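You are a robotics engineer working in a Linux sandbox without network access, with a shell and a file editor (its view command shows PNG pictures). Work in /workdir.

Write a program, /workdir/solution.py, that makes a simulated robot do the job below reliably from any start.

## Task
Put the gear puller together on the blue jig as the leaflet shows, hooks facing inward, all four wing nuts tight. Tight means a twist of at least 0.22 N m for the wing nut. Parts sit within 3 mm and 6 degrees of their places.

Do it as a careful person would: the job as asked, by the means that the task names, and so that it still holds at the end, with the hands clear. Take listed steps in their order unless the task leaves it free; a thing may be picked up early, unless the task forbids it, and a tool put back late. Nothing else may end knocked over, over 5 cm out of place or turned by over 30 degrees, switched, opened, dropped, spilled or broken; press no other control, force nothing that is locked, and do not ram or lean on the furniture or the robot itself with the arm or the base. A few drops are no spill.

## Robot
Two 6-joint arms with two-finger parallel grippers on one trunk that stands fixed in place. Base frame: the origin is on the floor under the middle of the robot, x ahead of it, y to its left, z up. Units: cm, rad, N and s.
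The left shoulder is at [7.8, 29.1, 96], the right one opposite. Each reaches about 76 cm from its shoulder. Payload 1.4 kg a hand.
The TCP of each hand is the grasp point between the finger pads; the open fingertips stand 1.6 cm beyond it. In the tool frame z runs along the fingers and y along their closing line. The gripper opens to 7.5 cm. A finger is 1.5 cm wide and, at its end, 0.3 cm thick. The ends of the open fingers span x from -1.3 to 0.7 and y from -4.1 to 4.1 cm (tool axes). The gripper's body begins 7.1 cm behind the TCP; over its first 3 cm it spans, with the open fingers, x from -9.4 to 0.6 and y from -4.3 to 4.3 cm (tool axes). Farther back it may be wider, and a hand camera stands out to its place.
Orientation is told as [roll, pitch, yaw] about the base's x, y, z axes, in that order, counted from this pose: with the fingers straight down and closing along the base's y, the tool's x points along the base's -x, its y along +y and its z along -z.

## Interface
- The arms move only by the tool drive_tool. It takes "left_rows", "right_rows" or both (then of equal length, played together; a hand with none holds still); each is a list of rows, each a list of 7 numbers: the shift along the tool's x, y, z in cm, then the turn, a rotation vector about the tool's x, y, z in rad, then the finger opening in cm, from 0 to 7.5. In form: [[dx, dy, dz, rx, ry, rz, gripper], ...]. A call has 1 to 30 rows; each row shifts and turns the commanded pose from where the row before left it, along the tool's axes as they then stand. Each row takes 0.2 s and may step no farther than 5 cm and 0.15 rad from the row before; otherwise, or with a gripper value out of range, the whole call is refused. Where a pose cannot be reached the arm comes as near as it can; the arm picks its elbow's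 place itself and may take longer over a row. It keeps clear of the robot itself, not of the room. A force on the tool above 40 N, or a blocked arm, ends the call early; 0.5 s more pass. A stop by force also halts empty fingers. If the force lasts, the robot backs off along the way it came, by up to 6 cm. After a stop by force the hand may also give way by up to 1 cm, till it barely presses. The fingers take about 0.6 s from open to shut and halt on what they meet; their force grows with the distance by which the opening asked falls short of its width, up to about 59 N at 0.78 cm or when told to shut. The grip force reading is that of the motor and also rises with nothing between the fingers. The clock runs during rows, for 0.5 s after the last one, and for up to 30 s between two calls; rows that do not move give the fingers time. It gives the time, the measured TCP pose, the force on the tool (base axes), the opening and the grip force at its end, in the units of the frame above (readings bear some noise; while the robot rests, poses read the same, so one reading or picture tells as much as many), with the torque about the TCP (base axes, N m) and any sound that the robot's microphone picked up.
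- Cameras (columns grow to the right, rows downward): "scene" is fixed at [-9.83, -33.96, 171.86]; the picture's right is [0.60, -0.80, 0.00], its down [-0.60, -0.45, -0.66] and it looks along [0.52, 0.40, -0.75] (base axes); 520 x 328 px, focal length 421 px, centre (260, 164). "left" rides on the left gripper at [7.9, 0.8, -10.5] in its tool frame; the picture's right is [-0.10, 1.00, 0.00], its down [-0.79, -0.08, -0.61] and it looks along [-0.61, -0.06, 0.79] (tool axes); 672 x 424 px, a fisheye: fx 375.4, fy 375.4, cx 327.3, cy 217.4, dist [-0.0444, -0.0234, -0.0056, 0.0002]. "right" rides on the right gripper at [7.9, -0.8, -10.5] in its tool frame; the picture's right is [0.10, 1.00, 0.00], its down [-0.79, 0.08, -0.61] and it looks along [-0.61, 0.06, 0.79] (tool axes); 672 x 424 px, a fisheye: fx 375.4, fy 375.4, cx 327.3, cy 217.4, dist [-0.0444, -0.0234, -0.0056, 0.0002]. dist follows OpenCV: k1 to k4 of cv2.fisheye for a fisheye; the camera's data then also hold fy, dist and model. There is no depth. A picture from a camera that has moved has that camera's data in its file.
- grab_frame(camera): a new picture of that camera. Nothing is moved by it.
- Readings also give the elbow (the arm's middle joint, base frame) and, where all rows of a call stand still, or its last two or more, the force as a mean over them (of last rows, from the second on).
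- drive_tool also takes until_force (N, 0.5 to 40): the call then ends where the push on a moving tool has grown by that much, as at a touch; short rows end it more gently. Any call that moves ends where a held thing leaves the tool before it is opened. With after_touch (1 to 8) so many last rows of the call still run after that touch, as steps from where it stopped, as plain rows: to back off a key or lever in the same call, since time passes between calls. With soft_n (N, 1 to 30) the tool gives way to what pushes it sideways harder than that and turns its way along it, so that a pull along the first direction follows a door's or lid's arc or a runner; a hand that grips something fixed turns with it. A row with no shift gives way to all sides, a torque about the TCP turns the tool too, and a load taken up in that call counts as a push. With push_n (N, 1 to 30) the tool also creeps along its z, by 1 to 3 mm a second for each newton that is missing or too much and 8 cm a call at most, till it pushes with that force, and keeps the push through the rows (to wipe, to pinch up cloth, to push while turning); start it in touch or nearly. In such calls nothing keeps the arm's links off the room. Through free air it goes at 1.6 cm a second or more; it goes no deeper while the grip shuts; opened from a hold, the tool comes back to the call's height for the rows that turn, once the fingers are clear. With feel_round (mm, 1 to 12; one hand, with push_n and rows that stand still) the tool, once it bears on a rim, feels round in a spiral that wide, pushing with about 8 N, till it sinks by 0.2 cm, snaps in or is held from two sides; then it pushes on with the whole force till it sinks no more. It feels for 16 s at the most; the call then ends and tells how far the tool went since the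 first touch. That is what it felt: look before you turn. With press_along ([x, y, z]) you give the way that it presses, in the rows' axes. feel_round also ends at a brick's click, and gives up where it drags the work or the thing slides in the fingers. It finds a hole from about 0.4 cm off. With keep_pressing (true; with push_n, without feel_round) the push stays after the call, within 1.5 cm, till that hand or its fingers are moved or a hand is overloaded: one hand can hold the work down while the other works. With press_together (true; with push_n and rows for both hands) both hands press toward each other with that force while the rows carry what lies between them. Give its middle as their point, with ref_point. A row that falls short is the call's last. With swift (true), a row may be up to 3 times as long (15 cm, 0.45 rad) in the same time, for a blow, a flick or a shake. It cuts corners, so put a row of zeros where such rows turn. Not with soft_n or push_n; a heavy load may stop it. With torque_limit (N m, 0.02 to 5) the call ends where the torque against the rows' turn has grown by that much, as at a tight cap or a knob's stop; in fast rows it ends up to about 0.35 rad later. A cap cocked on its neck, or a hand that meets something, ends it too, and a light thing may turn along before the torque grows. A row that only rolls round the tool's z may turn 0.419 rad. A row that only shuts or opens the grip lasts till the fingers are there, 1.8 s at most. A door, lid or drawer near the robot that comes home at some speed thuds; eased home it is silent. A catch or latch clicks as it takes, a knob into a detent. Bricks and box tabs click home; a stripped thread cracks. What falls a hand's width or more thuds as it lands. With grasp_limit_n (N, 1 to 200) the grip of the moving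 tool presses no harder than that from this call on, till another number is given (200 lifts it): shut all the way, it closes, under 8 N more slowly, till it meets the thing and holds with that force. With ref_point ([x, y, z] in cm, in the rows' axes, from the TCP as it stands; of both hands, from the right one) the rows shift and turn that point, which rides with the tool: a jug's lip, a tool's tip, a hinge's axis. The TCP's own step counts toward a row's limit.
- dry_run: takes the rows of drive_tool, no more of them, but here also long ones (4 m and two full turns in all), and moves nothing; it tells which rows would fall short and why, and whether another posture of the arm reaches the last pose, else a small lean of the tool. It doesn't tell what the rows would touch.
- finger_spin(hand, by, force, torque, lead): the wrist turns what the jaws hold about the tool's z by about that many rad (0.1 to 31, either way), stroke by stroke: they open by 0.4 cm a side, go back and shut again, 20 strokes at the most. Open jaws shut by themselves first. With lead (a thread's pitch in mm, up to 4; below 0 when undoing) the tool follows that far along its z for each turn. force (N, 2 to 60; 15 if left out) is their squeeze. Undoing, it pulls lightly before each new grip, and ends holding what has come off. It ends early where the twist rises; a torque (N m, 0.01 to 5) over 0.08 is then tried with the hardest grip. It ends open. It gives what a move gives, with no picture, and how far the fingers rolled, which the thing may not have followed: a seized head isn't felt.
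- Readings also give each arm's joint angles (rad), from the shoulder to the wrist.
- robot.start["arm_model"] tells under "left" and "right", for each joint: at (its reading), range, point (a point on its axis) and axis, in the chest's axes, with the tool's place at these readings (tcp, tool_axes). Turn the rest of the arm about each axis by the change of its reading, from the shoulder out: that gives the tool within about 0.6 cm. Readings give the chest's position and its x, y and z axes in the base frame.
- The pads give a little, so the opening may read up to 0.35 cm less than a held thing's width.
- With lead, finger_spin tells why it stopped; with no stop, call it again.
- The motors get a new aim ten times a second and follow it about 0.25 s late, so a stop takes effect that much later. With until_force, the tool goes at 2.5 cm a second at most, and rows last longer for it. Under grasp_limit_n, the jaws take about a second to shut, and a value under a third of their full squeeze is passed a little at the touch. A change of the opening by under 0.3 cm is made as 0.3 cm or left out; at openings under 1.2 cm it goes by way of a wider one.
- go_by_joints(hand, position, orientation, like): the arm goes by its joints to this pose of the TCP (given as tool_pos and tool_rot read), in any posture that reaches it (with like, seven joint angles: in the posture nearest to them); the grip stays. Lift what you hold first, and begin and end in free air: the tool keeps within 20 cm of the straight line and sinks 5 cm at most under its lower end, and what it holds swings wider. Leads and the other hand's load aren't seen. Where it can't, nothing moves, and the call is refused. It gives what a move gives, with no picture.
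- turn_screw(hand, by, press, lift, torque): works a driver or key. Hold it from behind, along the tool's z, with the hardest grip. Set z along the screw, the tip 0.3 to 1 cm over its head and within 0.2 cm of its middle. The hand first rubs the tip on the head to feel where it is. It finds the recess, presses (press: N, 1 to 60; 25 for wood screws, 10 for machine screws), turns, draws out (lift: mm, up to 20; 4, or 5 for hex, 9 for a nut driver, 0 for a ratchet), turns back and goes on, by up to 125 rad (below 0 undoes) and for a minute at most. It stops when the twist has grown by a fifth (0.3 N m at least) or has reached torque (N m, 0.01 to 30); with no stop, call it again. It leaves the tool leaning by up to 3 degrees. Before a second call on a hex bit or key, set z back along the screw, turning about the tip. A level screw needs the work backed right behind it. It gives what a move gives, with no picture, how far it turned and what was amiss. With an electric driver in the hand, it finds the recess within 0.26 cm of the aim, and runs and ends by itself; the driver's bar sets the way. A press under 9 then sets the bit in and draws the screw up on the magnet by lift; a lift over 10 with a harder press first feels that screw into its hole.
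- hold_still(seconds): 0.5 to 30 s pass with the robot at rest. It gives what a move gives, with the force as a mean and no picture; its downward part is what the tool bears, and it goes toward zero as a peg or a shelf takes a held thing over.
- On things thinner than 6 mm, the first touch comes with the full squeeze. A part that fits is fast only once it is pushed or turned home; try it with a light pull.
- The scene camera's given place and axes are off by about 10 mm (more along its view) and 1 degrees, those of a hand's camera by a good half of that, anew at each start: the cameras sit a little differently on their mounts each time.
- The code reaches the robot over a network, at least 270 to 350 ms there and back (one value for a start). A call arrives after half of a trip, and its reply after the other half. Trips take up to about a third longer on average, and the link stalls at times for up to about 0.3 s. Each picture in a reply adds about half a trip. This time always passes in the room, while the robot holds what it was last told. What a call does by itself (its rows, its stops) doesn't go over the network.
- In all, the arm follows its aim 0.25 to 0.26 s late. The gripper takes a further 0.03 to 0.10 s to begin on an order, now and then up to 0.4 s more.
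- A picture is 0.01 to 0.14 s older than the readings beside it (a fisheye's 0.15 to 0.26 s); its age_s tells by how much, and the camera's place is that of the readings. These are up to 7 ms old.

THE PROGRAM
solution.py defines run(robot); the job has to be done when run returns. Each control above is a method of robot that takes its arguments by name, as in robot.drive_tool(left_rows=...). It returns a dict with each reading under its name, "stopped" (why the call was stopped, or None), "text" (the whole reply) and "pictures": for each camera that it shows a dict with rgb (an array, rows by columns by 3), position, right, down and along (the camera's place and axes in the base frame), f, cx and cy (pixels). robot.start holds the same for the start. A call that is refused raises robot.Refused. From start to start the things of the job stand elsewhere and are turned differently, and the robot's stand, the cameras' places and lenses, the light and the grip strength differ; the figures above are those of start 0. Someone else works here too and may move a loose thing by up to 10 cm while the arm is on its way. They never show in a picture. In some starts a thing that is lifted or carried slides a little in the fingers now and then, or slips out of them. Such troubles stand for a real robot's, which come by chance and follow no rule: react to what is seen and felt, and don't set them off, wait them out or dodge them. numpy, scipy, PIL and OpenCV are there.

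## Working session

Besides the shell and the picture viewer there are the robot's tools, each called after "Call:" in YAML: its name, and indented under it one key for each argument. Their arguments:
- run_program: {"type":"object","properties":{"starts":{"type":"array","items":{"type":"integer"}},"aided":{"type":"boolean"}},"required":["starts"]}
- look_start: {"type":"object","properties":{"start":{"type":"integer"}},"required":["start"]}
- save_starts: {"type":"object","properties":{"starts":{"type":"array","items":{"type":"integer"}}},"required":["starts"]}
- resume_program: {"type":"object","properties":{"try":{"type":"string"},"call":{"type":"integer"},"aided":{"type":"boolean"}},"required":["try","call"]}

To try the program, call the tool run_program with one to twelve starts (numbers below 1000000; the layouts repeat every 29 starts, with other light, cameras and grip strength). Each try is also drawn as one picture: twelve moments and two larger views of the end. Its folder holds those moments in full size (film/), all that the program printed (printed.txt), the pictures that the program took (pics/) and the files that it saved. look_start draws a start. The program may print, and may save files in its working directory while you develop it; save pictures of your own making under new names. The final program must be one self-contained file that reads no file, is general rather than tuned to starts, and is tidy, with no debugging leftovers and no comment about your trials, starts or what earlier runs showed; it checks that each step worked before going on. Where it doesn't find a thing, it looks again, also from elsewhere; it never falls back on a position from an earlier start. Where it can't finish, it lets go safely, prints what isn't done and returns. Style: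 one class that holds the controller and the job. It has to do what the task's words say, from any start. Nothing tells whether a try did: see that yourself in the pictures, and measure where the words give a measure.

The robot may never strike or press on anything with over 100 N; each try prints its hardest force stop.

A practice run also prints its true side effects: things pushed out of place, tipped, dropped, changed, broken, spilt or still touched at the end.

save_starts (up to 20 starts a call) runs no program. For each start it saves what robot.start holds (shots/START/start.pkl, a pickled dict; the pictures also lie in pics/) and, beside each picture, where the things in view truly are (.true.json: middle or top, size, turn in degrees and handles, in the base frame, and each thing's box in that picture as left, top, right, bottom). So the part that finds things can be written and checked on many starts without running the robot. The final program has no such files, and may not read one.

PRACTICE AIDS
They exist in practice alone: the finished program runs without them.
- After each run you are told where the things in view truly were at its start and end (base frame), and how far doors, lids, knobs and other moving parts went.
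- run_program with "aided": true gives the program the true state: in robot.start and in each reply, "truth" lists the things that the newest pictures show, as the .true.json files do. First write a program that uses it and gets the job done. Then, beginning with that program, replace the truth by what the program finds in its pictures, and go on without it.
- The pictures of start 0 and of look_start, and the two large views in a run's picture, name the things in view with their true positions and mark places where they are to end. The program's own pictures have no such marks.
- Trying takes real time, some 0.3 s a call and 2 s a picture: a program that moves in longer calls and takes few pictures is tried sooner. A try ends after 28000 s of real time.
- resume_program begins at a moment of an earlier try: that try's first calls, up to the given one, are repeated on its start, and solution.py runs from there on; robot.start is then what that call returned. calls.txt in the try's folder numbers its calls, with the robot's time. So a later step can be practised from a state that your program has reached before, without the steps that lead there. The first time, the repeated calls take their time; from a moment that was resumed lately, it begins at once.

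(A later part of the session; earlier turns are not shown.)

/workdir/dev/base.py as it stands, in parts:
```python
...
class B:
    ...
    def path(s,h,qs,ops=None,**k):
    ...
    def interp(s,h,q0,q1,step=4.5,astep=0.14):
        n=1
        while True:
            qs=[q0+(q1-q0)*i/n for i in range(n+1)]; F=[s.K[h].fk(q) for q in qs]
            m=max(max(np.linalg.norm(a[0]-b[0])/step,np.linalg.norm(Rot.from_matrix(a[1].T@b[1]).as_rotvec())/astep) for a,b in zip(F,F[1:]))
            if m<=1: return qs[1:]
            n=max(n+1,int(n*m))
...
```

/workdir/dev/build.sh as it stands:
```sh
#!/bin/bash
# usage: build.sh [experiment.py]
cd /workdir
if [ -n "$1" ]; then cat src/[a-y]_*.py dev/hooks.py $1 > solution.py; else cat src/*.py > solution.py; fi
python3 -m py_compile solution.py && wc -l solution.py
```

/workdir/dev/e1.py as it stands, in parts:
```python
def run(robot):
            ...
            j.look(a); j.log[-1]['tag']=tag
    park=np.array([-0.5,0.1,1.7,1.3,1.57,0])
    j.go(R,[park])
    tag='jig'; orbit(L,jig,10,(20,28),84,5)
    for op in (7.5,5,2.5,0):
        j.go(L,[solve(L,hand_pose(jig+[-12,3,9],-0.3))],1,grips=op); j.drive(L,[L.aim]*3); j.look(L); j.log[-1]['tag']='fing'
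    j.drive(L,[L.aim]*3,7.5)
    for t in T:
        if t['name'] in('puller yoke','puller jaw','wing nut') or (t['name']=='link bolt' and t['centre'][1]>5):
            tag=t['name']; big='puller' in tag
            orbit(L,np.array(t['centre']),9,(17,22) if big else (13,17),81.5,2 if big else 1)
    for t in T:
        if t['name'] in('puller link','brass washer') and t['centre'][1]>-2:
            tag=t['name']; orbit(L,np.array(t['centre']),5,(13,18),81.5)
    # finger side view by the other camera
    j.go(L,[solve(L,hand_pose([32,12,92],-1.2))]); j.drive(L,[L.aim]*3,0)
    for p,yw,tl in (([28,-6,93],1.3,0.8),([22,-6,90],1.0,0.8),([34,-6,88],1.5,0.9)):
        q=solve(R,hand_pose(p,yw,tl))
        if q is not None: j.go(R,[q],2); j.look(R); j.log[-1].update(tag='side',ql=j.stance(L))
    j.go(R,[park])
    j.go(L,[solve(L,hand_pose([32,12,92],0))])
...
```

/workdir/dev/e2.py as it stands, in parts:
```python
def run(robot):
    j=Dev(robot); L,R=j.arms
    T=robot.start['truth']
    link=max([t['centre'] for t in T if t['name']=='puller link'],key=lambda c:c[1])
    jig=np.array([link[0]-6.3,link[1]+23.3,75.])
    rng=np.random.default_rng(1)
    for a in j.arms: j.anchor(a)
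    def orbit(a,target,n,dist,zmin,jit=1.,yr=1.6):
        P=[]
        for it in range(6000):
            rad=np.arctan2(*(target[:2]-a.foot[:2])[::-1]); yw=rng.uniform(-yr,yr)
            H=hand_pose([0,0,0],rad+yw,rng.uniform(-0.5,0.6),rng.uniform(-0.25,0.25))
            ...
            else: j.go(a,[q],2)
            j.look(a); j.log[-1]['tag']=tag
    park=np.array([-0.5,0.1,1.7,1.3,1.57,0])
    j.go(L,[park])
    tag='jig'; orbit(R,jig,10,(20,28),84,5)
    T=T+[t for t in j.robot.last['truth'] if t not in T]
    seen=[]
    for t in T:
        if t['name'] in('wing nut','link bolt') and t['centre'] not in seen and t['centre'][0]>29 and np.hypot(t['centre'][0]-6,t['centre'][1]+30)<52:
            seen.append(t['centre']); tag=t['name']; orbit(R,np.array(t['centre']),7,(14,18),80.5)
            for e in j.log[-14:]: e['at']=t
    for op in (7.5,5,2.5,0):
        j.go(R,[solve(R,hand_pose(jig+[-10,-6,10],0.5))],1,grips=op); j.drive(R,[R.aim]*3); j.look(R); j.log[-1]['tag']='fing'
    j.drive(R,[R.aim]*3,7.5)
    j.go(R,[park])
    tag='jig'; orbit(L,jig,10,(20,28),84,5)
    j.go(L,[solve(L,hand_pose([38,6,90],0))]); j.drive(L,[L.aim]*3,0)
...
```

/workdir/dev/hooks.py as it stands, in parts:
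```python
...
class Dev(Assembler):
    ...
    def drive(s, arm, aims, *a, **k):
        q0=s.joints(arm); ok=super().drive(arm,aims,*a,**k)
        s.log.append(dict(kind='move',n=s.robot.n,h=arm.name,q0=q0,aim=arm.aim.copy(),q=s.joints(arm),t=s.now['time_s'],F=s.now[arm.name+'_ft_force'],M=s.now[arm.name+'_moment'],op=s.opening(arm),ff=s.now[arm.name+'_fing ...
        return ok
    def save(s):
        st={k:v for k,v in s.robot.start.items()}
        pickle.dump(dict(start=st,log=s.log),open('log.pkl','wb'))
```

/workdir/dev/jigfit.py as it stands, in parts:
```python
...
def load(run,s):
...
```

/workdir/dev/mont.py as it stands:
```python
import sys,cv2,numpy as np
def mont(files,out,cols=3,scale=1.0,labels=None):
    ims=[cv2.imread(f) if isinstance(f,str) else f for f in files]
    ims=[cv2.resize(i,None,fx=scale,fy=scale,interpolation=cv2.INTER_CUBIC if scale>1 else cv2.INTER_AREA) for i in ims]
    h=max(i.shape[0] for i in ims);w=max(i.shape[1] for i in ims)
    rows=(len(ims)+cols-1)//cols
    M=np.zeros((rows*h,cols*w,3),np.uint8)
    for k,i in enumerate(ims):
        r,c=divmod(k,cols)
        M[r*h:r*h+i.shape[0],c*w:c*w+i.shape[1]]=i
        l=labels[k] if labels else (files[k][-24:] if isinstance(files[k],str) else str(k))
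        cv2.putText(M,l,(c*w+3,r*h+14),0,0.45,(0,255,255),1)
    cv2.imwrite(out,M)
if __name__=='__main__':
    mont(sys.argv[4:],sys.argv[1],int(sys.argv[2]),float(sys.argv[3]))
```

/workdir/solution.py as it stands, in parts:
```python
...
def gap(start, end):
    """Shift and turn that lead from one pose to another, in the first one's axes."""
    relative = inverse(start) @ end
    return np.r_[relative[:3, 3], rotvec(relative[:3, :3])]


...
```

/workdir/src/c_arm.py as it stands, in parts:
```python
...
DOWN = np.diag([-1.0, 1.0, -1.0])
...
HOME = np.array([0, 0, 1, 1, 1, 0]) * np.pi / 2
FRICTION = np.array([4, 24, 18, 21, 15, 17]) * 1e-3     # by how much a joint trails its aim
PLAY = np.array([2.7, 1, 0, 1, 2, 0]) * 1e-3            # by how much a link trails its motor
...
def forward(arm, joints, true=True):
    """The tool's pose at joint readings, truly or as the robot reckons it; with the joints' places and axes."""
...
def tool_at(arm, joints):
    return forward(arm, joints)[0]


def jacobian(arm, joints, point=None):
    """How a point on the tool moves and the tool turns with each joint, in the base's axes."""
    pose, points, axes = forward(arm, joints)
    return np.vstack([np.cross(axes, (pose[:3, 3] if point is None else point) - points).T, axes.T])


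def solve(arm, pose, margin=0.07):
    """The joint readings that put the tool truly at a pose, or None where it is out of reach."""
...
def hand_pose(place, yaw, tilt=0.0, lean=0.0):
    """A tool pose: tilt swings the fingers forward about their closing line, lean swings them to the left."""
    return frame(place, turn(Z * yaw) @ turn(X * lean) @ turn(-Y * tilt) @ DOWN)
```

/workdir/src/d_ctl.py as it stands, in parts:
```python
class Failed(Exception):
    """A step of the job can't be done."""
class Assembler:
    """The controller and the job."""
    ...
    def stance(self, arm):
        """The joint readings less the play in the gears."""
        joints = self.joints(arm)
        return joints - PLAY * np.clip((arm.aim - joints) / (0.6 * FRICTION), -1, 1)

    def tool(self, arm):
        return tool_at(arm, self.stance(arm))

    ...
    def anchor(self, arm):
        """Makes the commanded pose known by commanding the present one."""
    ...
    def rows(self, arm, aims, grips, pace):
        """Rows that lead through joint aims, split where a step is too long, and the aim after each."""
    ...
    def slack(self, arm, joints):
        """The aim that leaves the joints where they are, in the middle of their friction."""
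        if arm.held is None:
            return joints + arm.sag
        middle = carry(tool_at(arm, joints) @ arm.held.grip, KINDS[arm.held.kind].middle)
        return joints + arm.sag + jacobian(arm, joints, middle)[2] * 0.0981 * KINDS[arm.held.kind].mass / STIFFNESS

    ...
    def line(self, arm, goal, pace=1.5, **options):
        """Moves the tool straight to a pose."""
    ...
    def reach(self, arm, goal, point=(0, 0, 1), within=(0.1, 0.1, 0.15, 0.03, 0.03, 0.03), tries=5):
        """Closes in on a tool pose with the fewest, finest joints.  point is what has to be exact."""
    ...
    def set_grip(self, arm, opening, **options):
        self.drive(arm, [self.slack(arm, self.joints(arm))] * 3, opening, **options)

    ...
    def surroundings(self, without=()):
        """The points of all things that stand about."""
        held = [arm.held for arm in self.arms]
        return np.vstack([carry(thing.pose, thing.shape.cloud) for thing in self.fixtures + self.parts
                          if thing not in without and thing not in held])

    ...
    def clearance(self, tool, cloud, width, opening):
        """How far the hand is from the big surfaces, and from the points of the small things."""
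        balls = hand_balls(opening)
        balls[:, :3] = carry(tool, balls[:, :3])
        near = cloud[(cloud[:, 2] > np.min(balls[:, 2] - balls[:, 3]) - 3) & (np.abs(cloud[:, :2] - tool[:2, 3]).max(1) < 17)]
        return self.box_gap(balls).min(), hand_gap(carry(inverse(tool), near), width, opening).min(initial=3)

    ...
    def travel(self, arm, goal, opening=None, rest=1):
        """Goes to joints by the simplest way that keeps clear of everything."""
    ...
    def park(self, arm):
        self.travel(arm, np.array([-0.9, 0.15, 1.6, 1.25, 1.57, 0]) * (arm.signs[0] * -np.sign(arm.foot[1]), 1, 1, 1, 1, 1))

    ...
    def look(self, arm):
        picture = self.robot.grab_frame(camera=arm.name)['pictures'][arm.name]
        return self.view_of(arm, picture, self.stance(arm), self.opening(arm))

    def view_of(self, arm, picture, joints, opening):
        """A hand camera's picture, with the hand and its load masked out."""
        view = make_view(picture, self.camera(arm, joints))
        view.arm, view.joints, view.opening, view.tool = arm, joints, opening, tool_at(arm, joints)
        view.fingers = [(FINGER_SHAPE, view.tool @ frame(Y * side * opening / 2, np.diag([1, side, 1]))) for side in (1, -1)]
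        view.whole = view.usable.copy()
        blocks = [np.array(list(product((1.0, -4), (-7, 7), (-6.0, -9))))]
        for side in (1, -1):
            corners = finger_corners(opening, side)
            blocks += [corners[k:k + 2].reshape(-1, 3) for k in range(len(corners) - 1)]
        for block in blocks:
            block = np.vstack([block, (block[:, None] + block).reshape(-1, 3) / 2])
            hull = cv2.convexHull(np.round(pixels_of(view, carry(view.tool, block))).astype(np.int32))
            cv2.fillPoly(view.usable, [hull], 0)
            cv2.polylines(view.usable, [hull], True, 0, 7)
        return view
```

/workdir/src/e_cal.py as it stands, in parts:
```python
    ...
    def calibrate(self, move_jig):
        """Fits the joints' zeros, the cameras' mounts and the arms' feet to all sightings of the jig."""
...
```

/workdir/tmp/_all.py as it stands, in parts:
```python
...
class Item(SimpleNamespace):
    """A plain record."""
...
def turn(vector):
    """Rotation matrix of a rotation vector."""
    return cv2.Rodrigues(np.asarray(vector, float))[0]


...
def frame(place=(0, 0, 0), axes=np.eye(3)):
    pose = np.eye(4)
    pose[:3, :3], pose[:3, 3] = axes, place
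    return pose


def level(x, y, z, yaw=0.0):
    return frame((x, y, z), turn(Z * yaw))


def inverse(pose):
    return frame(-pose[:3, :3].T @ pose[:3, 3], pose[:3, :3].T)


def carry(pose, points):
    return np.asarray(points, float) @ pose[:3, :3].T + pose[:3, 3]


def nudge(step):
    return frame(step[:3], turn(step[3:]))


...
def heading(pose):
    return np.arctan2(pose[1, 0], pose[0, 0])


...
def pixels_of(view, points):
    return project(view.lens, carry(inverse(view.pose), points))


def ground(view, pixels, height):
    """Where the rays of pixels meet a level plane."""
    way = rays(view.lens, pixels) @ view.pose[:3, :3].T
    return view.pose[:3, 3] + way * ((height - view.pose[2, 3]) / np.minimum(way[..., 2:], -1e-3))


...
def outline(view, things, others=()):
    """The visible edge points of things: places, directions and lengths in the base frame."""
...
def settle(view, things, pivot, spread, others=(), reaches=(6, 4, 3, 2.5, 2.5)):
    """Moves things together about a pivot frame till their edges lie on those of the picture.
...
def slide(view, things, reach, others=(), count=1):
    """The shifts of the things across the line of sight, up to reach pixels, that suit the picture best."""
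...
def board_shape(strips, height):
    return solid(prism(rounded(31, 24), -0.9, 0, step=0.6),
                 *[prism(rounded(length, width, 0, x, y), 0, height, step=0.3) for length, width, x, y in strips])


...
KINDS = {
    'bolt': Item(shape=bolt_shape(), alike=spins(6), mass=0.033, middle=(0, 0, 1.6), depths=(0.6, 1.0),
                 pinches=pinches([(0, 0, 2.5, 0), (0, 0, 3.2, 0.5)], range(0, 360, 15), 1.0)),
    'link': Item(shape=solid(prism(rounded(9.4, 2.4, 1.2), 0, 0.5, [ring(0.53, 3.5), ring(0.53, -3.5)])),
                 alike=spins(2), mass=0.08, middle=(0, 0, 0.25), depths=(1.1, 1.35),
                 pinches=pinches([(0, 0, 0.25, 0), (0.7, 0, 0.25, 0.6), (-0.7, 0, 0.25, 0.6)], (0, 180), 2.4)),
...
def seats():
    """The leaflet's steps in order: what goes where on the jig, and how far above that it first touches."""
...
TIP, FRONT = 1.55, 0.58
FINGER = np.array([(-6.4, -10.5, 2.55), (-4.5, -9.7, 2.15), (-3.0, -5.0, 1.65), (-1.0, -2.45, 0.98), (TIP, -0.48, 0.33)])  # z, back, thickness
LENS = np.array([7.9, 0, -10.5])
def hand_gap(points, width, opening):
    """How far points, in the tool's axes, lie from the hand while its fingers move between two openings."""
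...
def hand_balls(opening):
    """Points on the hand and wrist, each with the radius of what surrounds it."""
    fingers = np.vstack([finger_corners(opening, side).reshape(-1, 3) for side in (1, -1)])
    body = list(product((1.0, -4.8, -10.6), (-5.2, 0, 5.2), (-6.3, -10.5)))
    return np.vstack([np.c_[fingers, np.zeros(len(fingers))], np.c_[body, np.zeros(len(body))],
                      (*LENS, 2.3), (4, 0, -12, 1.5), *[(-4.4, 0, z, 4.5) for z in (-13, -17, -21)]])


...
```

View /workdir/tmp/a.png

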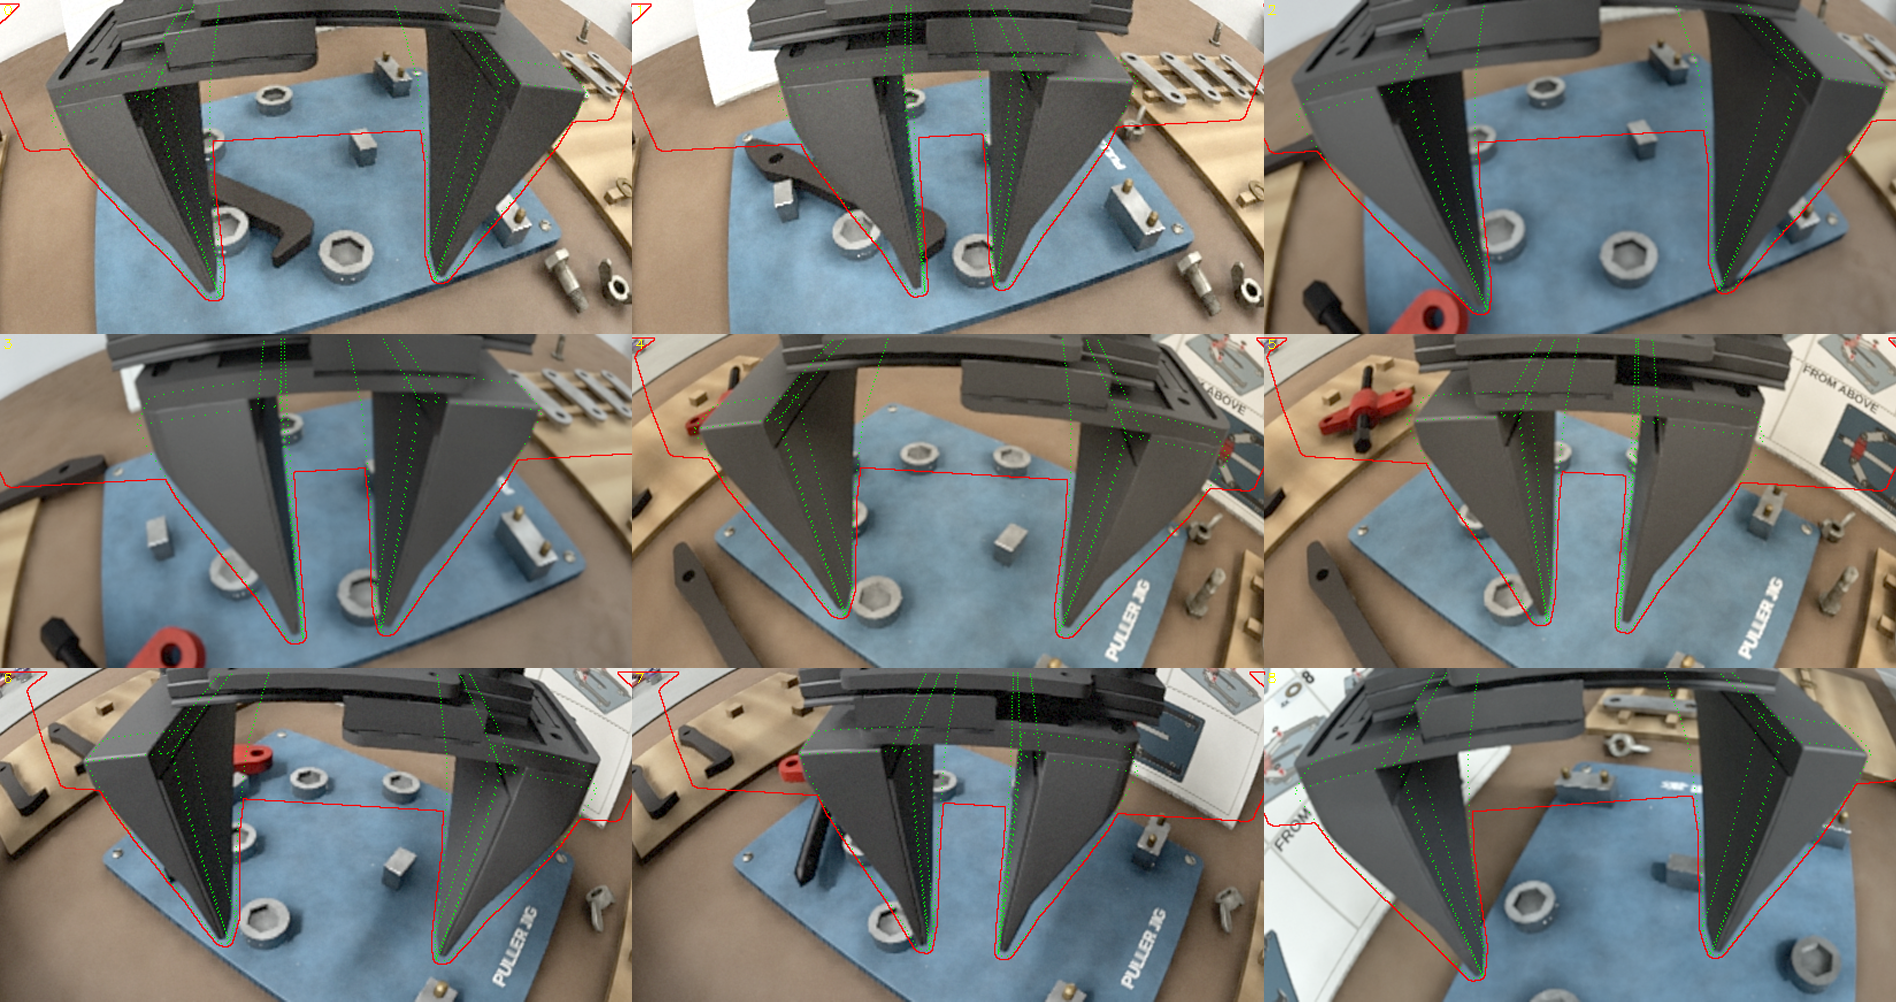

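```bash
cd /workdir; python3 - <<'E'
s=open('src/d_ctl.py').read()
s=s.replace("product((1.0, -4), (-7, 7), (-6.0, -9))","product((0.6, -4), (-5.6, 5.6), (-6.5, -9))")
s=s.replace("np.array([-0.9, 0.15, 1.6, 1.25, 1.57, 0]) * (arm.signs[0] * -np.sign(arm.foot[1]), 1, 1, 1, 1, 1)","np.array([-0.9, 0.15, 1.6, 1.25, 1.57, 0])")
open('src/d_ctl.py','w').write(s)
s=open('src/e_cal.py').read()
s+='''
    def jig_fit(self, view, doubt):
        """How the jig appears moved in a view, where its pose is uncertain by about doubt cm; None if it isn't seen."""
        things = [(self.jig.shape, self.jig.pose)]
        others = [(part.shape, self.pose_in(view, part)) for part in self.parts if part.pose is not None]
        if len(outline(view, things, others).points) < 150:
            return None
        rough, fits = doubt > 0.35, []
        for shift in [shift for _, shift in slide(view, things, min(24 * doubt, 60), others, 3)] if rough else [np.eye(4)]:
            fit = settle(view, [(self.jig.shape, shift @ self.jig.pose)], shift @ view.tool, np.repeat([1, 0.05], 3) * min(doubt, 1),
                         others, (10, 8, 6, 4, 3, 2.5, 2.5) if rough else (6, 4, 3, 2.5, 2.5))
            fit.motion = fit.motion @ shift
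            fits.append(fit)
        best = max(fits, key=lambda fit: fit.match, default=None)
        return best if best and best.match > 0.55 else None

    def sight_jig(self, view, doubt, move_jig=False):
        """Uses a view of the jig to calibrate."""
        fit = self.jig_fit(view, doubt)
        if fit:
            self.sightings.append(Item(arm=view.arm, joints=view.joints, camera=inverse(fit.motion @ self.jig.pose) @ view.pose,
                                       doubt=fit.doubt + np.diag(np.repeat([0.06, 0.002], 3) ** 2)))
            self.calibrate(move_jig)
        return fit

    def pose_in(self, view, part):
        return view.tool @ part.grip if part is view.arm.held else part.pose

    def viewpoints(self, arm, target, distances, yaws, tilts):
        """Joints from which the camera looks at a point, in clear air."""
        cloud, radial = self.surroundings(), np.arctan2(*(target - arm.foot)[1::-1])
        for distance, yaw, tilt in product(distances, yaws, tilts):
            pose = hand_pose((0, 0, 0), radial + yaw, tilt)
            pose[:3, 3] = target - pose[:3, :3] @ (LENS + distance * np.array([-0.33, 0, 0.944]))
            joints = solve(arm, pose, 0.12)
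            if joints is not None and pose[2, 3] > 84 and min(self.clearance(pose, cloud, 0, 7.5)) > 2.5:
                yield joints

    def learn_arm(self, arm, count=8):
        """Looks at the jig from stances as unlike each other as can be."""
        options = [joints for spot in ((0, 0, 0), (-6, 5, 0), (5, 3, 0), (-5, -6, 0), (4, -6, 0))
                   for joints in self.viewpoints(arm, carry(self.jig.pose, spot), (22, 30), np.linspace(-1.5, 1.5, 7), (-0.3, 0, 0.3, 0.6))]
        for joints in list(options[::3]):
            options += [joints + (0, 0, 0, 0, lean, 0) - (lean * 0.45 * arm.signs[0] * arm.signs[4], 0.04, 0, 0, 0, 0) for lean in (-0.3, 0.3)]
        cloud = self.surroundings()
        options = np.array([joints for joints in options if min(self.clearance(tool_at(arm, joints), cloud, 0, 7.5)) > 2.5])
        chosen = [options[np.abs(options - options.mean(0)).sum(1).argmin()]]
        while len(chosen) < count:
            apart = np.linalg.norm((options[:, None] - chosen) * (1.5, 1, 1, 1, 2, 0.7), axis=2).min(1)
            chosen.append(options[apart.argmax()])
        seen = 0
        while chosen:
            here = self.joints(arm) if seen else chosen[0]
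            self.travel(arm, chosen.pop(np.abs(np.array(chosen) - here).max(1).argmin()), 7.5)
            seen += bool(self.sight_jig(self.look(arm), (3, 2, 1.5, 1)[min(seen, 3)], True))
        if seen < count / 2:
            raise Failed('the jig is not where it seemed to be')
'''
open('src/e_cal.py','w').write(s)
E
cat > src/f_plan.py <<'E'

    # ------------------------------------------------------------ choosing a grip

    def grips(self, part, leans):
        """The ways to hold a part, cheapest first: the tool's pose in the part's axes."""
        kind, found = KINDS[part.kind], []
        for pinch, tilt, lean, (rank, depth) in product(kind.pinches, np.radians(range(-180, 180, 5)), leans, enumerate(kind.depths)):
            axes = turn(X * lean) @ turn(-Y * tilt) @ DOWN
            if (part.pose[:3, :3] @ pinch.pose[:3, :3] @ axes)[2, 2] < -0.5:
                pad = ((FRONT + np.interp(depth, FINGER[:, 0], FINGER[:, 1])) / 2, 0, depth)
                found.append(Item(tool=pinch.pose @ frame(axes=axes) @ frame(-np.array(pad)), pinch=pinch, width=pinch.width,
                                  cost=pinch.cost + 0.6 * rank + 12 * abs(lean)))
        return found

    def strain(self, arm, pose, lift):
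        """What a stance costs that has to be reached from straight above, or None where it can't be."""
        joints = solve(arm, pose, 0.1)
        if joints is None or solve(arm, frame(Z * lift) @ pose, 0.06) is None:
            return None
        tilt = np.arcsin(np.clip(-pose[2, 0], -1, 1))
        return 4 * (tilt - 0.1) ** 2 + 0.1 * joints[5] ** 2 + 3 * max(0.6 - abs(joints[2] - STRAIGHT), 0)

    def room(self, pose, cloud, width, opening, low=0.0):
        """What the want of room for the hand costs, or None where it doesn't fit."""
        surfaces, things = self.clearance(pose, cloud, width, opening)
        balls = hand_balls(opening)[8:]
        if surfaces < low or things < 0.02:
            return None
        return 6 * max(0.45 - things, 0)

    def plan(self, part, goals, lift, leans=(0.0,), arms=None):
        """The best arm and grip to take a part from where it lies to one of the goals."""
        cloud, found = self.surroundings([part]), []
        for grip, arm in product(self.grips(part, leans), arms or self.arms):
            start = self.strain(arm, part.pose @ grip.tool, 1.5)
            for goal in goals if start is not None else ():
                pose = goal @ grip.tool
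                end = self.strain(arm, pose, lift + 0.8) if pose[2, 2] < -0.5 else None
                if end is not None:
                    found.append(Item(arm=arm, grip=grip, goal=goal, cost=grip.cost + 0.5 * start + end))
        best, taking = None, {}
        for plan in sorted(found, key=lambda plan: plan.cost):
            grip = plan.grip
            if best and plan.cost >= best.cost:
                break
            if grip not in taking:
                own = hand_gap(carry(inverse(grip.tool), part.shape.cloud), grip.width + 0.3, grip.width + 0.3).min()
                taking[grip] = self.room(part.pose @ grip.tool, cloud, grip.width, grip.width + 1.0) if own > -0.02 else None
            if taking[grip] is None:
                continue
            for plan.release in np.arange(0, max(lift - 0.6, 0.01), 0.2):
                giving = self.room(frame(Z * plan.release) @ plan.goal @ grip.tool, cloud, grip.width, grip.width + 0.8)
                if giving == 0:
                    break
            if giving is not None:
                plan.cost += taking[grip] + giving + 0.3 * plan.release
                best = plan if best is None or plan.cost < best.cost else best
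        return best
E
python3 - <<'E'
exec(open('/workdir/dev/lib.py').read())
st=pickle.load(open('/workdir/shots/12/start.pkl','rb')); j=Assembler(Item(start=st)); a=j.arms[0]
print(a.limits,a.steps)
for r in (30,40,45,48,48.5,49): print(r,solve(a,hand_pose((6+r,30,78),0),0))
s=np.arctan2(a.steps[1][0],a.steps[1][2]),np.arctan2(a.steps[2][0],a.steps[2][2]); print(s, s[0]-s[1]+HOME[2])
t=time.time()
for i in range(1000): solve(a,hand_pose((46,30,78),0),0)
print(time.time()-t)
E
```

```text
[[-2.583  3.019]
 [-1.536  2.059]
 [ 0.035  3.054]
 [-1.536  1.536]
 [ 0.035  3.107]
 [-2.059  2.059]] [[  1.997  -0.      4.09 ]
 [  0.003  -0.     26.397]
 [ 24.501   0.      6.002]
 [  0.      0.     -7.402]
 [ -4.397  -0.    -16.629]]
30 [0.    0.535 1.998 0.609 1.571 0.   ]
40 [0.    0.852 1.425 0.864 1.571 0.   ]
45 [0.    1.065 1.017 1.06  1.571 0.   ]
48 [0.    1.273 0.607 1.262 1.571 0.   ]
48.5 [0.    1.336 0.479 1.326 1.571 0.   ]
49 None
(np.float64(0.00010316566813974736), np.float64(1.3305738667877658)) 0.2403256256752706
0.06787323951721191
```

```bash
cd /workdir; sed -i 's/^FRICTION = /STRAIGHT = 0.24                                         # the elbow'"'"'s reading with the arm stretched\nFRICTION = /' src/c_arm.py
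cat > src/g_job.py <<'E'

    # ------------------------------------------------------------ taking

    def neighbours(self, view, part, pose):
        """The things that may hide a part."""
        things = [(other.shape, self.pose_in(view, other)) for other in self.fixtures + self.parts if other is not part]
        return [(shape, at) for shape, at in things if np.linalg.norm(at[:2, 3] - pose[:2, 3]) < shape.radius + part.shape.radius + 5]

    def refit(self, view, part, spread, reach=0, turns=(0,)):
        """Fits a lying part to a view, starting from where it is thought to be."""
        others, fits = self.neighbours(view, part, part.pose), []
        pivot = frame(carry(part.pose, KINDS[part.kind].middle))
        for angle in turns:
            pose = pivot @ level(0, 0, 0, angle) @ inverse(pivot) @ part.pose
            for shift in [shift for _, shift in slide(view, [(part.shape, pose)], reach, others, 2)] if reach else [np.eye(4)]:
                shift = frame(ground(view, pixels_of(view, pivot[:3, 3] + shift[:3, 3]), pivot[2, 3]) - pivot[:3, 3])
                fit = settle(view, [(part.shape, shift @ pose)], shift @ pivot, np.array(spread), others)
                fit.pose = fit.motion @ shift @ pose
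                fits.append(fit)
        return max(fits, key=lambda fit: fit.match, default=Item(match=0.0))

    def held_fit(self, view, part, spread=(0.15, 0.05, 0.15, 0.03, 0.08, 0.05)):
        """Fits the part in the fingers to a view."""
        whole = Item(**{**vars(view), 'usable': view.whole})
        fit = settle(whole, [(part.shape, view.tool @ part.grip)], view.tool @ frame(Z), np.array(spread), view.fingers)
        fit.grip = inverse(view.tool) @ fit.motion @ view.tool @ part.grip
        return fit

    def take(self, part, plan):
        arm, grip = plan.arm, plan.grip
        opening = grip.width + 1.6
        pose = part.pose @ grip.tool
        self.travel(arm, solve(arm, frame(Z) @ pose @ frame(-4.5 * Z), 0.02), opening)
        view = self.look(arm)
        wobble = 0.2 if part.kind == 'yoke' else 0.01
        fit = self.refit(view, part, (0.3, 0.3, 0.15, wobble, wobble, 0.1), 24, (0, -0.15, 0.15))
        print('refit', part.kind, round(fit.match, 2), gap(part.pose, fit.pose))
        part.pose = fit.pose
        pose = part.pose @ grip.tool
        self.line(arm, pose @ frame(-1.2 * Z))
        self.line(arm, pose)
        print('reach', self.reach(arm, pose, within=(0.12, 0.12, 0.12, 0.03, 0.03, 0.03)), gap(pose, self.tool(arm)))
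        self.set_grip(arm, 0)
        off = gap(pose, self.tool(arm))
        print('shut', self.opening(arm), self.now[arm.name + '_finger_force'], off)
        part.grip = inverse(grip.tool @ nudge(off * (1, 0, 1, 0, 1, 0)))
        arm.held = part
        here = self.tool(arm)
        self.line(arm, frame(1.5 * Z) @ here, pace=0.7, rest=0)
        self.line(arm, frame(2.5 * Z) @ here @ frame(-2 * Z))
        fit = self.held_fit(self.look(arm), part)
        print('held', round(fit.match, 2), gap(part.grip, fit.grip), self.opening(arm))
        part.grip = fit.grip
E
cat > dev/aid.py <<'E'

def truth_pose(t):
    c=np.array(t['centre']); yw=np.radians(t['yaw']); n=t['name']
    if n=='link bolt': return 'bolt',(level(*c,yw)@frame(axes=turn(X*np.radians(t['tilt']))))@frame(-2*Z)
    if n=='wing nut': return 'nut',(level(*c,yw)@frame(axes=turn(X*np.radians(t['tilt']))))@frame(-1.1*Z)
    if n=='puller link': return 'link',level(*c,yw)@frame(-.23*Z)
    if n=='brass washer': return 'washer',level(*c,yw)@frame(-.12*Z)
    if n=='puller jaw': return 'jaw',level(*c,yw)@frame(axes=turn(X*np.pi*(t['tilt']>90)))@frame((.635,4.845,0))
    if n=='puller yoke': return 'yoke',level(*c,yw)@frame(axes=turn(X*0.07))@frame((0,2.95,0))
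    return None,None
def add_truth(j,T):
    for t in T or ():
        k,p=truth_pose(t)
        if k and not any(q.kind==k and np.linalg.norm(q.pose[:3,3]-p[:3,3])<1.5 for q in j.parts) and sum(q.kind==k for q in j.parts)<dict(jaw=2,yoke=1).get(k,4):
            j.parts.append(Item(kind=k,shape=KINDS[k].shape,pose=p,grip=None,placed=False))
def setup(j,T):
    add_truth(j,T)
    links=[t for t in T if t['name']=='puller link']; link=max(links,key=lambda t:t['centre'][1]); c=link['centre']
    j.jig.pose=level(c[0]-6.3,c[1]+23.3,75)
    b=level(c[0],c[1],BOARD,np.radians(link['yaw']))@frame((-9.4,-8.7,0))
    j.fixtures.append(Item(kind='rack',shape=board_shape([(.88,22,x,0) for x in (7.2,11.6,-6.2)],.78),pose=b))
    j.boxes+=[(b@frame(-Z),np.array([15.5,12,1])),(j.jig.pose@frame(-Z),np.array([10.6,14.5,1])),(j.jig.pose@frame((19,-4,-1),turn(Y*.3))@frame((2,0,14)),np.array([2,24,14]))]
    for p in j.parts:
        if p.kind=='jaw' and p.pose[2,2]<0:
            b=frame(p.pose[:3,3]*(1,1,0)+Z*BOARD,p.pose[:3,:3]@FLIP[:3,:3])@frame((10.7,-5,0)); j.boxes.append((b@frame(-Z),np.array([15.5,12,1])))
            j.fixtures.append(Item(kind='board',shape=board_shape([(1.7,1.7,4,4.5),(1.7,1.7,12.8,4.4),(1.7,1.7,8.4,-5.5)],1.3),pose=b))
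def dump(j,name):
    d=dict(arms=[{k:v for k,v in vars(a).items() if k!='held'} for a in j.arms],held=[j.parts.index(a.held) if a.held else None for a in j.arms],
      fixtures=[f.pose for f in j.fixtures],boxes=j.boxes,parts=[{k:v for k,v in vars(p).items() if k!='shape'} for p in j.parts],n=j.robot.n)
    pickle.dump(d,open(f'state_{name}.pkl','wb')); print('STATE',name,j.robot.n)
E
cat > dev/e3.py <<'E'
import os,re,traceback
def rel(j,arm,part,goal):
    g=gap(goal,j.tool(arm)@part.grip); return np.r_[g[:3]*10,np.degrees(g[3:])]
def sight(j,arm,part,seat,tag):
    v=j.look(arm); j.log[-1]['tag']=tag; f=j.held_fit(v,part,(0.08,0.04,0.08,0.02,0.04,0.04)); d=gap(part.grip,f.grip); part.grip=f.grip
    g=j.jig_fit(v,0.2); goal=(g.motion if g else np.eye(4))@seat
    print(tag,'held %.2f jig %.2f'%(f.match,g.match if g else 0),'dgrip',d[:3]*10,np.degrees(d[3:]),'fix',(goal[:3,3]-seat[:3,3])*10,'rel',rel(j,arm,part,goal)); j.log[-1].update(grip=part.grip,kind2=part.kind)
    return goal
def body(j):
    robot=j.robot; a=j.arms[1]
    for y in (-5,-52):
      for z in (76,84):
        for tl,yw in ((0,0),(-0.4,0),(0,1.2 if y>-30 else -1.2)):
            p0=forward(a,a.aim,False)[0]; rows=[]
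            for x in [34]+list(range(32,14,-1)):
                p=hand_pose([x,y,z],yw,tl); rows.append([*gap(p0,p).tolist(),7.5]); p0=p
            t=robot.dry_run(right_rows=rows)['text']
            m=re.search(r'row (\d+): ([^;]*)',t)
            print(y,z,tl,yw,(34-int(m.group(1)),m.group(2)[:60]) if m else t[:80])
    print(robot.dry_run(right_rows=[[0,0,0,0,0,0,7.5]])['text'])
def run(robot):
    j=Dev(robot); L,R=j.arms
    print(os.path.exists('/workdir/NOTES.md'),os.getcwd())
    try:
        setup(j,robot.start['truth'])
        for a in j.arms: j.anchor(a)
        for a,b in ((L,R),(R,L)):
            j.park(b); j.learn_arm(a); add_truth(j,j.robot.last['truth']); print(a.error,j.jig.pose[:2,3],heading(j.jig.pose),a.sag,a.friction)
        j.park(R); dump(j,'cal'); body(j); last=None
        for k,seat in enumerate(j.seats[:4]):
            S=j.jig.pose@seat.pose
            plans=[(j.plan(p,[S@m for m in KINDS['bolt'].alike],seat.drop),p) for p in j.parts if p.kind=='bolt' and not p.placed]
            plans=[x for x in plans if x[0]]
            if not plans: print('no plan'); continue
            plan,part=min(plans,key=lambda x:x[0].cost); arm=plan.arm
            if last is not None and last is not arm: j.park(last)
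            last=arm
            print('=== bolt',k,arm.name,plan.cost,'tilt',np.degrees(np.arcsin(-(plan.goal@plan.grip.tool)[2,0])),j.robot.n)
            j.take(part,plan)
            up=lambda h,goal: frame(Z*(seat.drop+h))@goal@inverse(part.grip)
            j.travel(arm,solve(arm,up(3,plan.goal)))
            j.line(arm,up(0.9,plan.goal))
            goal=sight(j,arm,part,plan.goal,'hover')
            j.line(arm,up(0.35,goal))
            for it in range(5):
                e=j.reach(arm,up(0.35,goal),part.grip[:3,3],(0.03,0.03,0.15,0.03,0.03,0.012),1); print('  reach',round(e,1),rel(j,arm,part,goal))
                if e<1: break
            goal=sight(j,arm,part,plan.goal,'aimed'); dump(j,f'b{k}')
            if k%2==0:
                q=j.stance(arm); dz=jacobian(arm,q)[2,1]
                for d in (0.5,0.5,0.5):
                    q=q+np.array([0,-d/dz,0,0,0,0]); aim=j.slack(arm,q); aim[1]+=arm.friction[1]; j.drive(arm,[aim]*2); print('  down',rel(j,arm,part,goal),j.now[arm.name+'_ft_force'])
                goal=sight(j,arm,part,plan.goal,'down')
            if rel(j,arm,part,goal)[2]>3:
                t0=j.now['time_s']
                j.now=j.robot.drive_tool(**{arm.name+'_rows':[[0,0,0,0,0,0,0]]*3},push_n=8,feel_round=3,press_along=(j.tool(arm)[:3,:3].T@-Z).tolist())
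                print('feel',j.now['time_s']-t0,j.now['text'][:600]); arm.aim=j.slack(arm,j.joints(arm))
                goal=sight(j,arm,part,plan.goal,'felt')
            part.pose=j.tool(arm)@part.grip; arm.held=None; part.placed=True
            j.set_grip(arm,2.4); j.line(arm,frame(Z*4)@j.tool(arm),learn=False); j.anchor(arm); j.look(arm); j.log[-1]['tag']='after'
    except Exception: traceback.print_exc(file=__import__('sys').stdout)
    finally: j.save()
E
sed -i 's#dev/hooks.py \$1#dev/hooks.py dev/aid.py $1#' dev/build.sh; dev/build.sh dev/e3.py
cat > dev/fake.py <<'E'
"""kinematic stand-in to catch python errors: python3 dev/fake.py START"""
import sys,pickle,json,os,numpy as np
sys.path.insert(0,'/workdir'); import solution as S
s=int(sys.argv[1]); st=pickle.load(open(f'/workdir/shots/{s}/start.pkl','rb'))
st['truth']=[t for c in ('scene','left','right') for t in json.load(open(f'/workdir/shots/{s}/pics/000_{c}.true.json'))['things']]
j=S.Dev(S.Item(start=st,Refused=Exception)); S.setup(j,st['truth'])
import time
for seat in j.seats:
    t=time.time(); G=j.jig.pose@seat.pose
    ps=[(j.plan(p,[G@m for m in S.KINDS[seat.kind].alike],seat.drop),p) for p in j.parts if p.kind==seat.kind and not p.placed]
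    print(seat.kind,[pl and (pl.arm.name[0],round(pl.cost,1),int(np.degrees(np.arcsin(-(pl.goal@pl.grip.tool)[2,0]))),round(pl.release,1)) for pl,p in ps],round(time.time()-t,1))
    ok=[x for x in ps if x[0]]
    if ps:
        p=min(ok,key=lambda x:x[0].cost)[1] if ok else ps[0][1]; p.placed=True; p.pose=G
E
for s in 12 22 0; do python3 dev/fake.py $s; done
```

```text
1085 solution.py
bolt [('l', np.float64(0.0), 5, np.float64(0.0)), ('l', np.float64(0.0), 5, np.float64(0.0)), ('l', np.float64(0.1), 5, np.float64(0.0)), None] 4.6
bolt [('l', np.float64(0.0), 5, np.float64(0.0)), ('l', np.float64(0.1), 5, np.float64(0.0)), None] 3.3
bolt [('l', np.float64(0.1), 5, np.float64(0.0)), None] 1.9
bolt [('r', np.float64(3.3), 45, np.float64(0.0))] 0.6
link [('l', np.float64(0.1), 5, np.float64(0.0)), ('l', np.float64(0.2), 10, np.float64(0.0)), ('l', np.float64(0.6), 20, np.float64(0.0)), ('l', np.float64(1.6), 29, np.float64(0.0))] 0.3
link [('l', np.float64(0.2), 9, np.float64(0.0)), ('l', np.float64(0.5), 19, np.float64(0.0)), ('l', np.float64(1.5), 29, np.float64(0.0))] 0.2
yoke [('l', np.float64(0.3), 5, np.float64(0.0))] 0.1
jaw [None, ('l', np.float64(1.5), 14, np.float64(0.0))] 0.2
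jaw [('l', np.float64(0.3), 5, np.float64(0.0))] 0.1
link [('l', np.float64(0.8), 20, np.float64(0.6)), ('l', np.float64(1.8), 29, np.float64(0.8))] 0.2
link [('l', np.float64(2.2), 29, np.float64(1.0))] 0.1
washer [('l', np.float64(1.4), 0, np.float64(0.4)), ('l', np.float64(1.4), 0, np.float64(0.4)), ('l', np.float64(1.4), 0, np.float64(0.4)), ('l', np.float64(1.7), 5, np.float64(0.4))] 58.5
washer [('l', np.float64(1.4), 0, np.float64(0.4)), ('l', np.float64(1.4), 0, np.float64(0.4)), ('l', np.float64(1.7), 5, np.float64(0.4))] 43.1
washer [('l', np.float64(1.4), 0, np.float64(0.4)), ('l', np.float64(1.7), 5, np.float64(0.4))] 28.9
washer [('l', np.float64(1.7), 5, np.float64(0.4))] 13.6
nut [('l', np.float64(1.0), 0, np.float64(0.2))] 0.2
nut [] 0.0
nut [] 0.0
nut [] 0.0
bolt [('r', np.float64(0.4), 20, np.float64(0.0)), ('r', np.float64(0.0), 10, np.float64(0.0)), ('r', np.float64(0.1), 10, np.float64(0.0)), ('r', np.float64(0.0), 10, np.float64(0.0))] 4.0
bolt [('r', np.float64(0.5), 20, np.float64(0.0)), ('r', np.float64(0.0), 9, np.float64(0.0)), ('r', np.float64(0.1), 10, np.float64(0.0))] 2.8
bolt [('r', np.float64(0.4), 20, np.float64(0.0)), ('r', np.float64(0.0), 5, np.float64(0.0))] 2.0
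bolt [('r', np.float64(0.4), 20, np.float64(0.0))] 0.7
link [('r', np.float64(0.2), 5, np.float64(0.0)), ('r', np.float64(0.2), 5, np.float64(0.0)), ('r', np.float64(0.2), 5, np.float64(0.0)), ('r', np.float64(0.2), 5, np.float64(0.0))] 0.3
link [('r', np.float64(0.0), 4, np.float64(0.0)), ('r', np.float64(0.0), 4, np.float64(0.0)), ('r', np.float64(0.0), 4, np.float64(0.0))] 0.2
yoke [('l', np.float64(0.1), 10, np.float64(0.0))] 0.1
jaw [None, ('l', np.float64(3.7), 35, np.float64(0.0))] 0.2
jaw [('l', np.float64(0.2), 5, np.float64(0.0))] 0.1
link [('r', np.float64(0.5), 5, np.float64(0.8)), ('r', np.float64(0.5), 5, np.float64(0.8))] 0.3
link [('r', np.float64(0.3), 4, np.float64(0.8))] 0.1
washer [('r', np.float64(1.7), 0, np.float64(0.4)), ('r', np.float64(1.7), 0, np.float64(0.4)), ('r', np.float64(1.7), 0, np.float64(0.4)), ('r', np.float64(1.7), 0, np.float64(0.4))] 51.6
washer [('r', np.float64(1.7), 0, np.float64(0.4)), ('r', np.float64(1.7), 0, np.float64(0.4)), ('r', np.float64(1.7), 0, np.float64(0.4))] 40.9
washer [('r', np.float64(1.5), 0, np.float64(0.4)), ('r', np.float64(1.5), 0, np.float64(0.4))] 35.3
washer [('r', np.float64(1.5), 0, np.float64(0.4))] 19.9
nut [None] 0.3
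nut [] 0.0
nut [] 0.0
nut [] 0.0
bolt [('l', np.float64(0.0), 5, np.float64(0.0)), ('l', np.float64(0.1), 10, np.float64(0.0)), ('r', np.float64(4.4), 50, np.float64(0.0)), ('l', np.float64(2.7), 39, np.float64(0.0))] 3.3
bolt [('l', np.float64(0.1), 10, np.float64(0.0)), ('r', np.float64(3.6), 45, np.float64(0.0)), ('l', np.float64(2.7), 39, np.float64(0.0))] 1.9
bolt [('r', np.float64(2.2), 35, np.float64(0.0)), ('r', np.float64(2.3), 39, np.float64(0.0))] 0.9
bolt [('r', np.float64(1.8), 35, np.float64(0.0))] 0.5
link [('l', np.float64(2.0), 35, np.float64(0.0)), None, None, None] 0.3
link [('r', np.float64(1.1), 29, np.float64(0.0)), ('r', np.float64(1.1), 29, np.float64(0.0)), ('r', np.float64(1.1), 29, np.float64(0.0))] 0.2
yoke [('l', np.float64(1.1), 20, np.float64(0.0))] 0.1
jaw [None, ('l', np.float64(0.6), -5, np.float64(0.0))] 0.2
jaw [('l', np.float64(0.9), -9, np.float64(0.2))] 0.1
link [None, None] 0.1
link [('r', np.float64(1.7), 29, np.float64(1.0))] 0.1
washer [('l', np.float64(1.8), 5, np.float64(0.4)), ('l', np.float64(2.9), 14, np.float64(0.4)), ('l', np.float64(4.2), 29, np.float64(0.4)), ('l', np.float64(5.9), 39, np.float64(0.4))] 32.6
washer [('l', np.float64(2.8), 14, np.float64(0.4)), ('l', np.float64(4.2), 29, np.float64(0.4)), ('l', np.float64(5.9), 39, np.float64(0.4))] 19.1
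washer [('l', np.float64(4.2), 25, np.float64(0.4)), ('r', np.float64(5.6), 35, np.float64(0.4))] 13.3
washer [('r', np.float64(3.6), 20, np.float64(0.4))] 9.1
nut [('l', np.float64(0.4), 0, np.float64(0.2))] 0.2
nut [] 0.0
nut [] 0.0
nut [] 0.0
```

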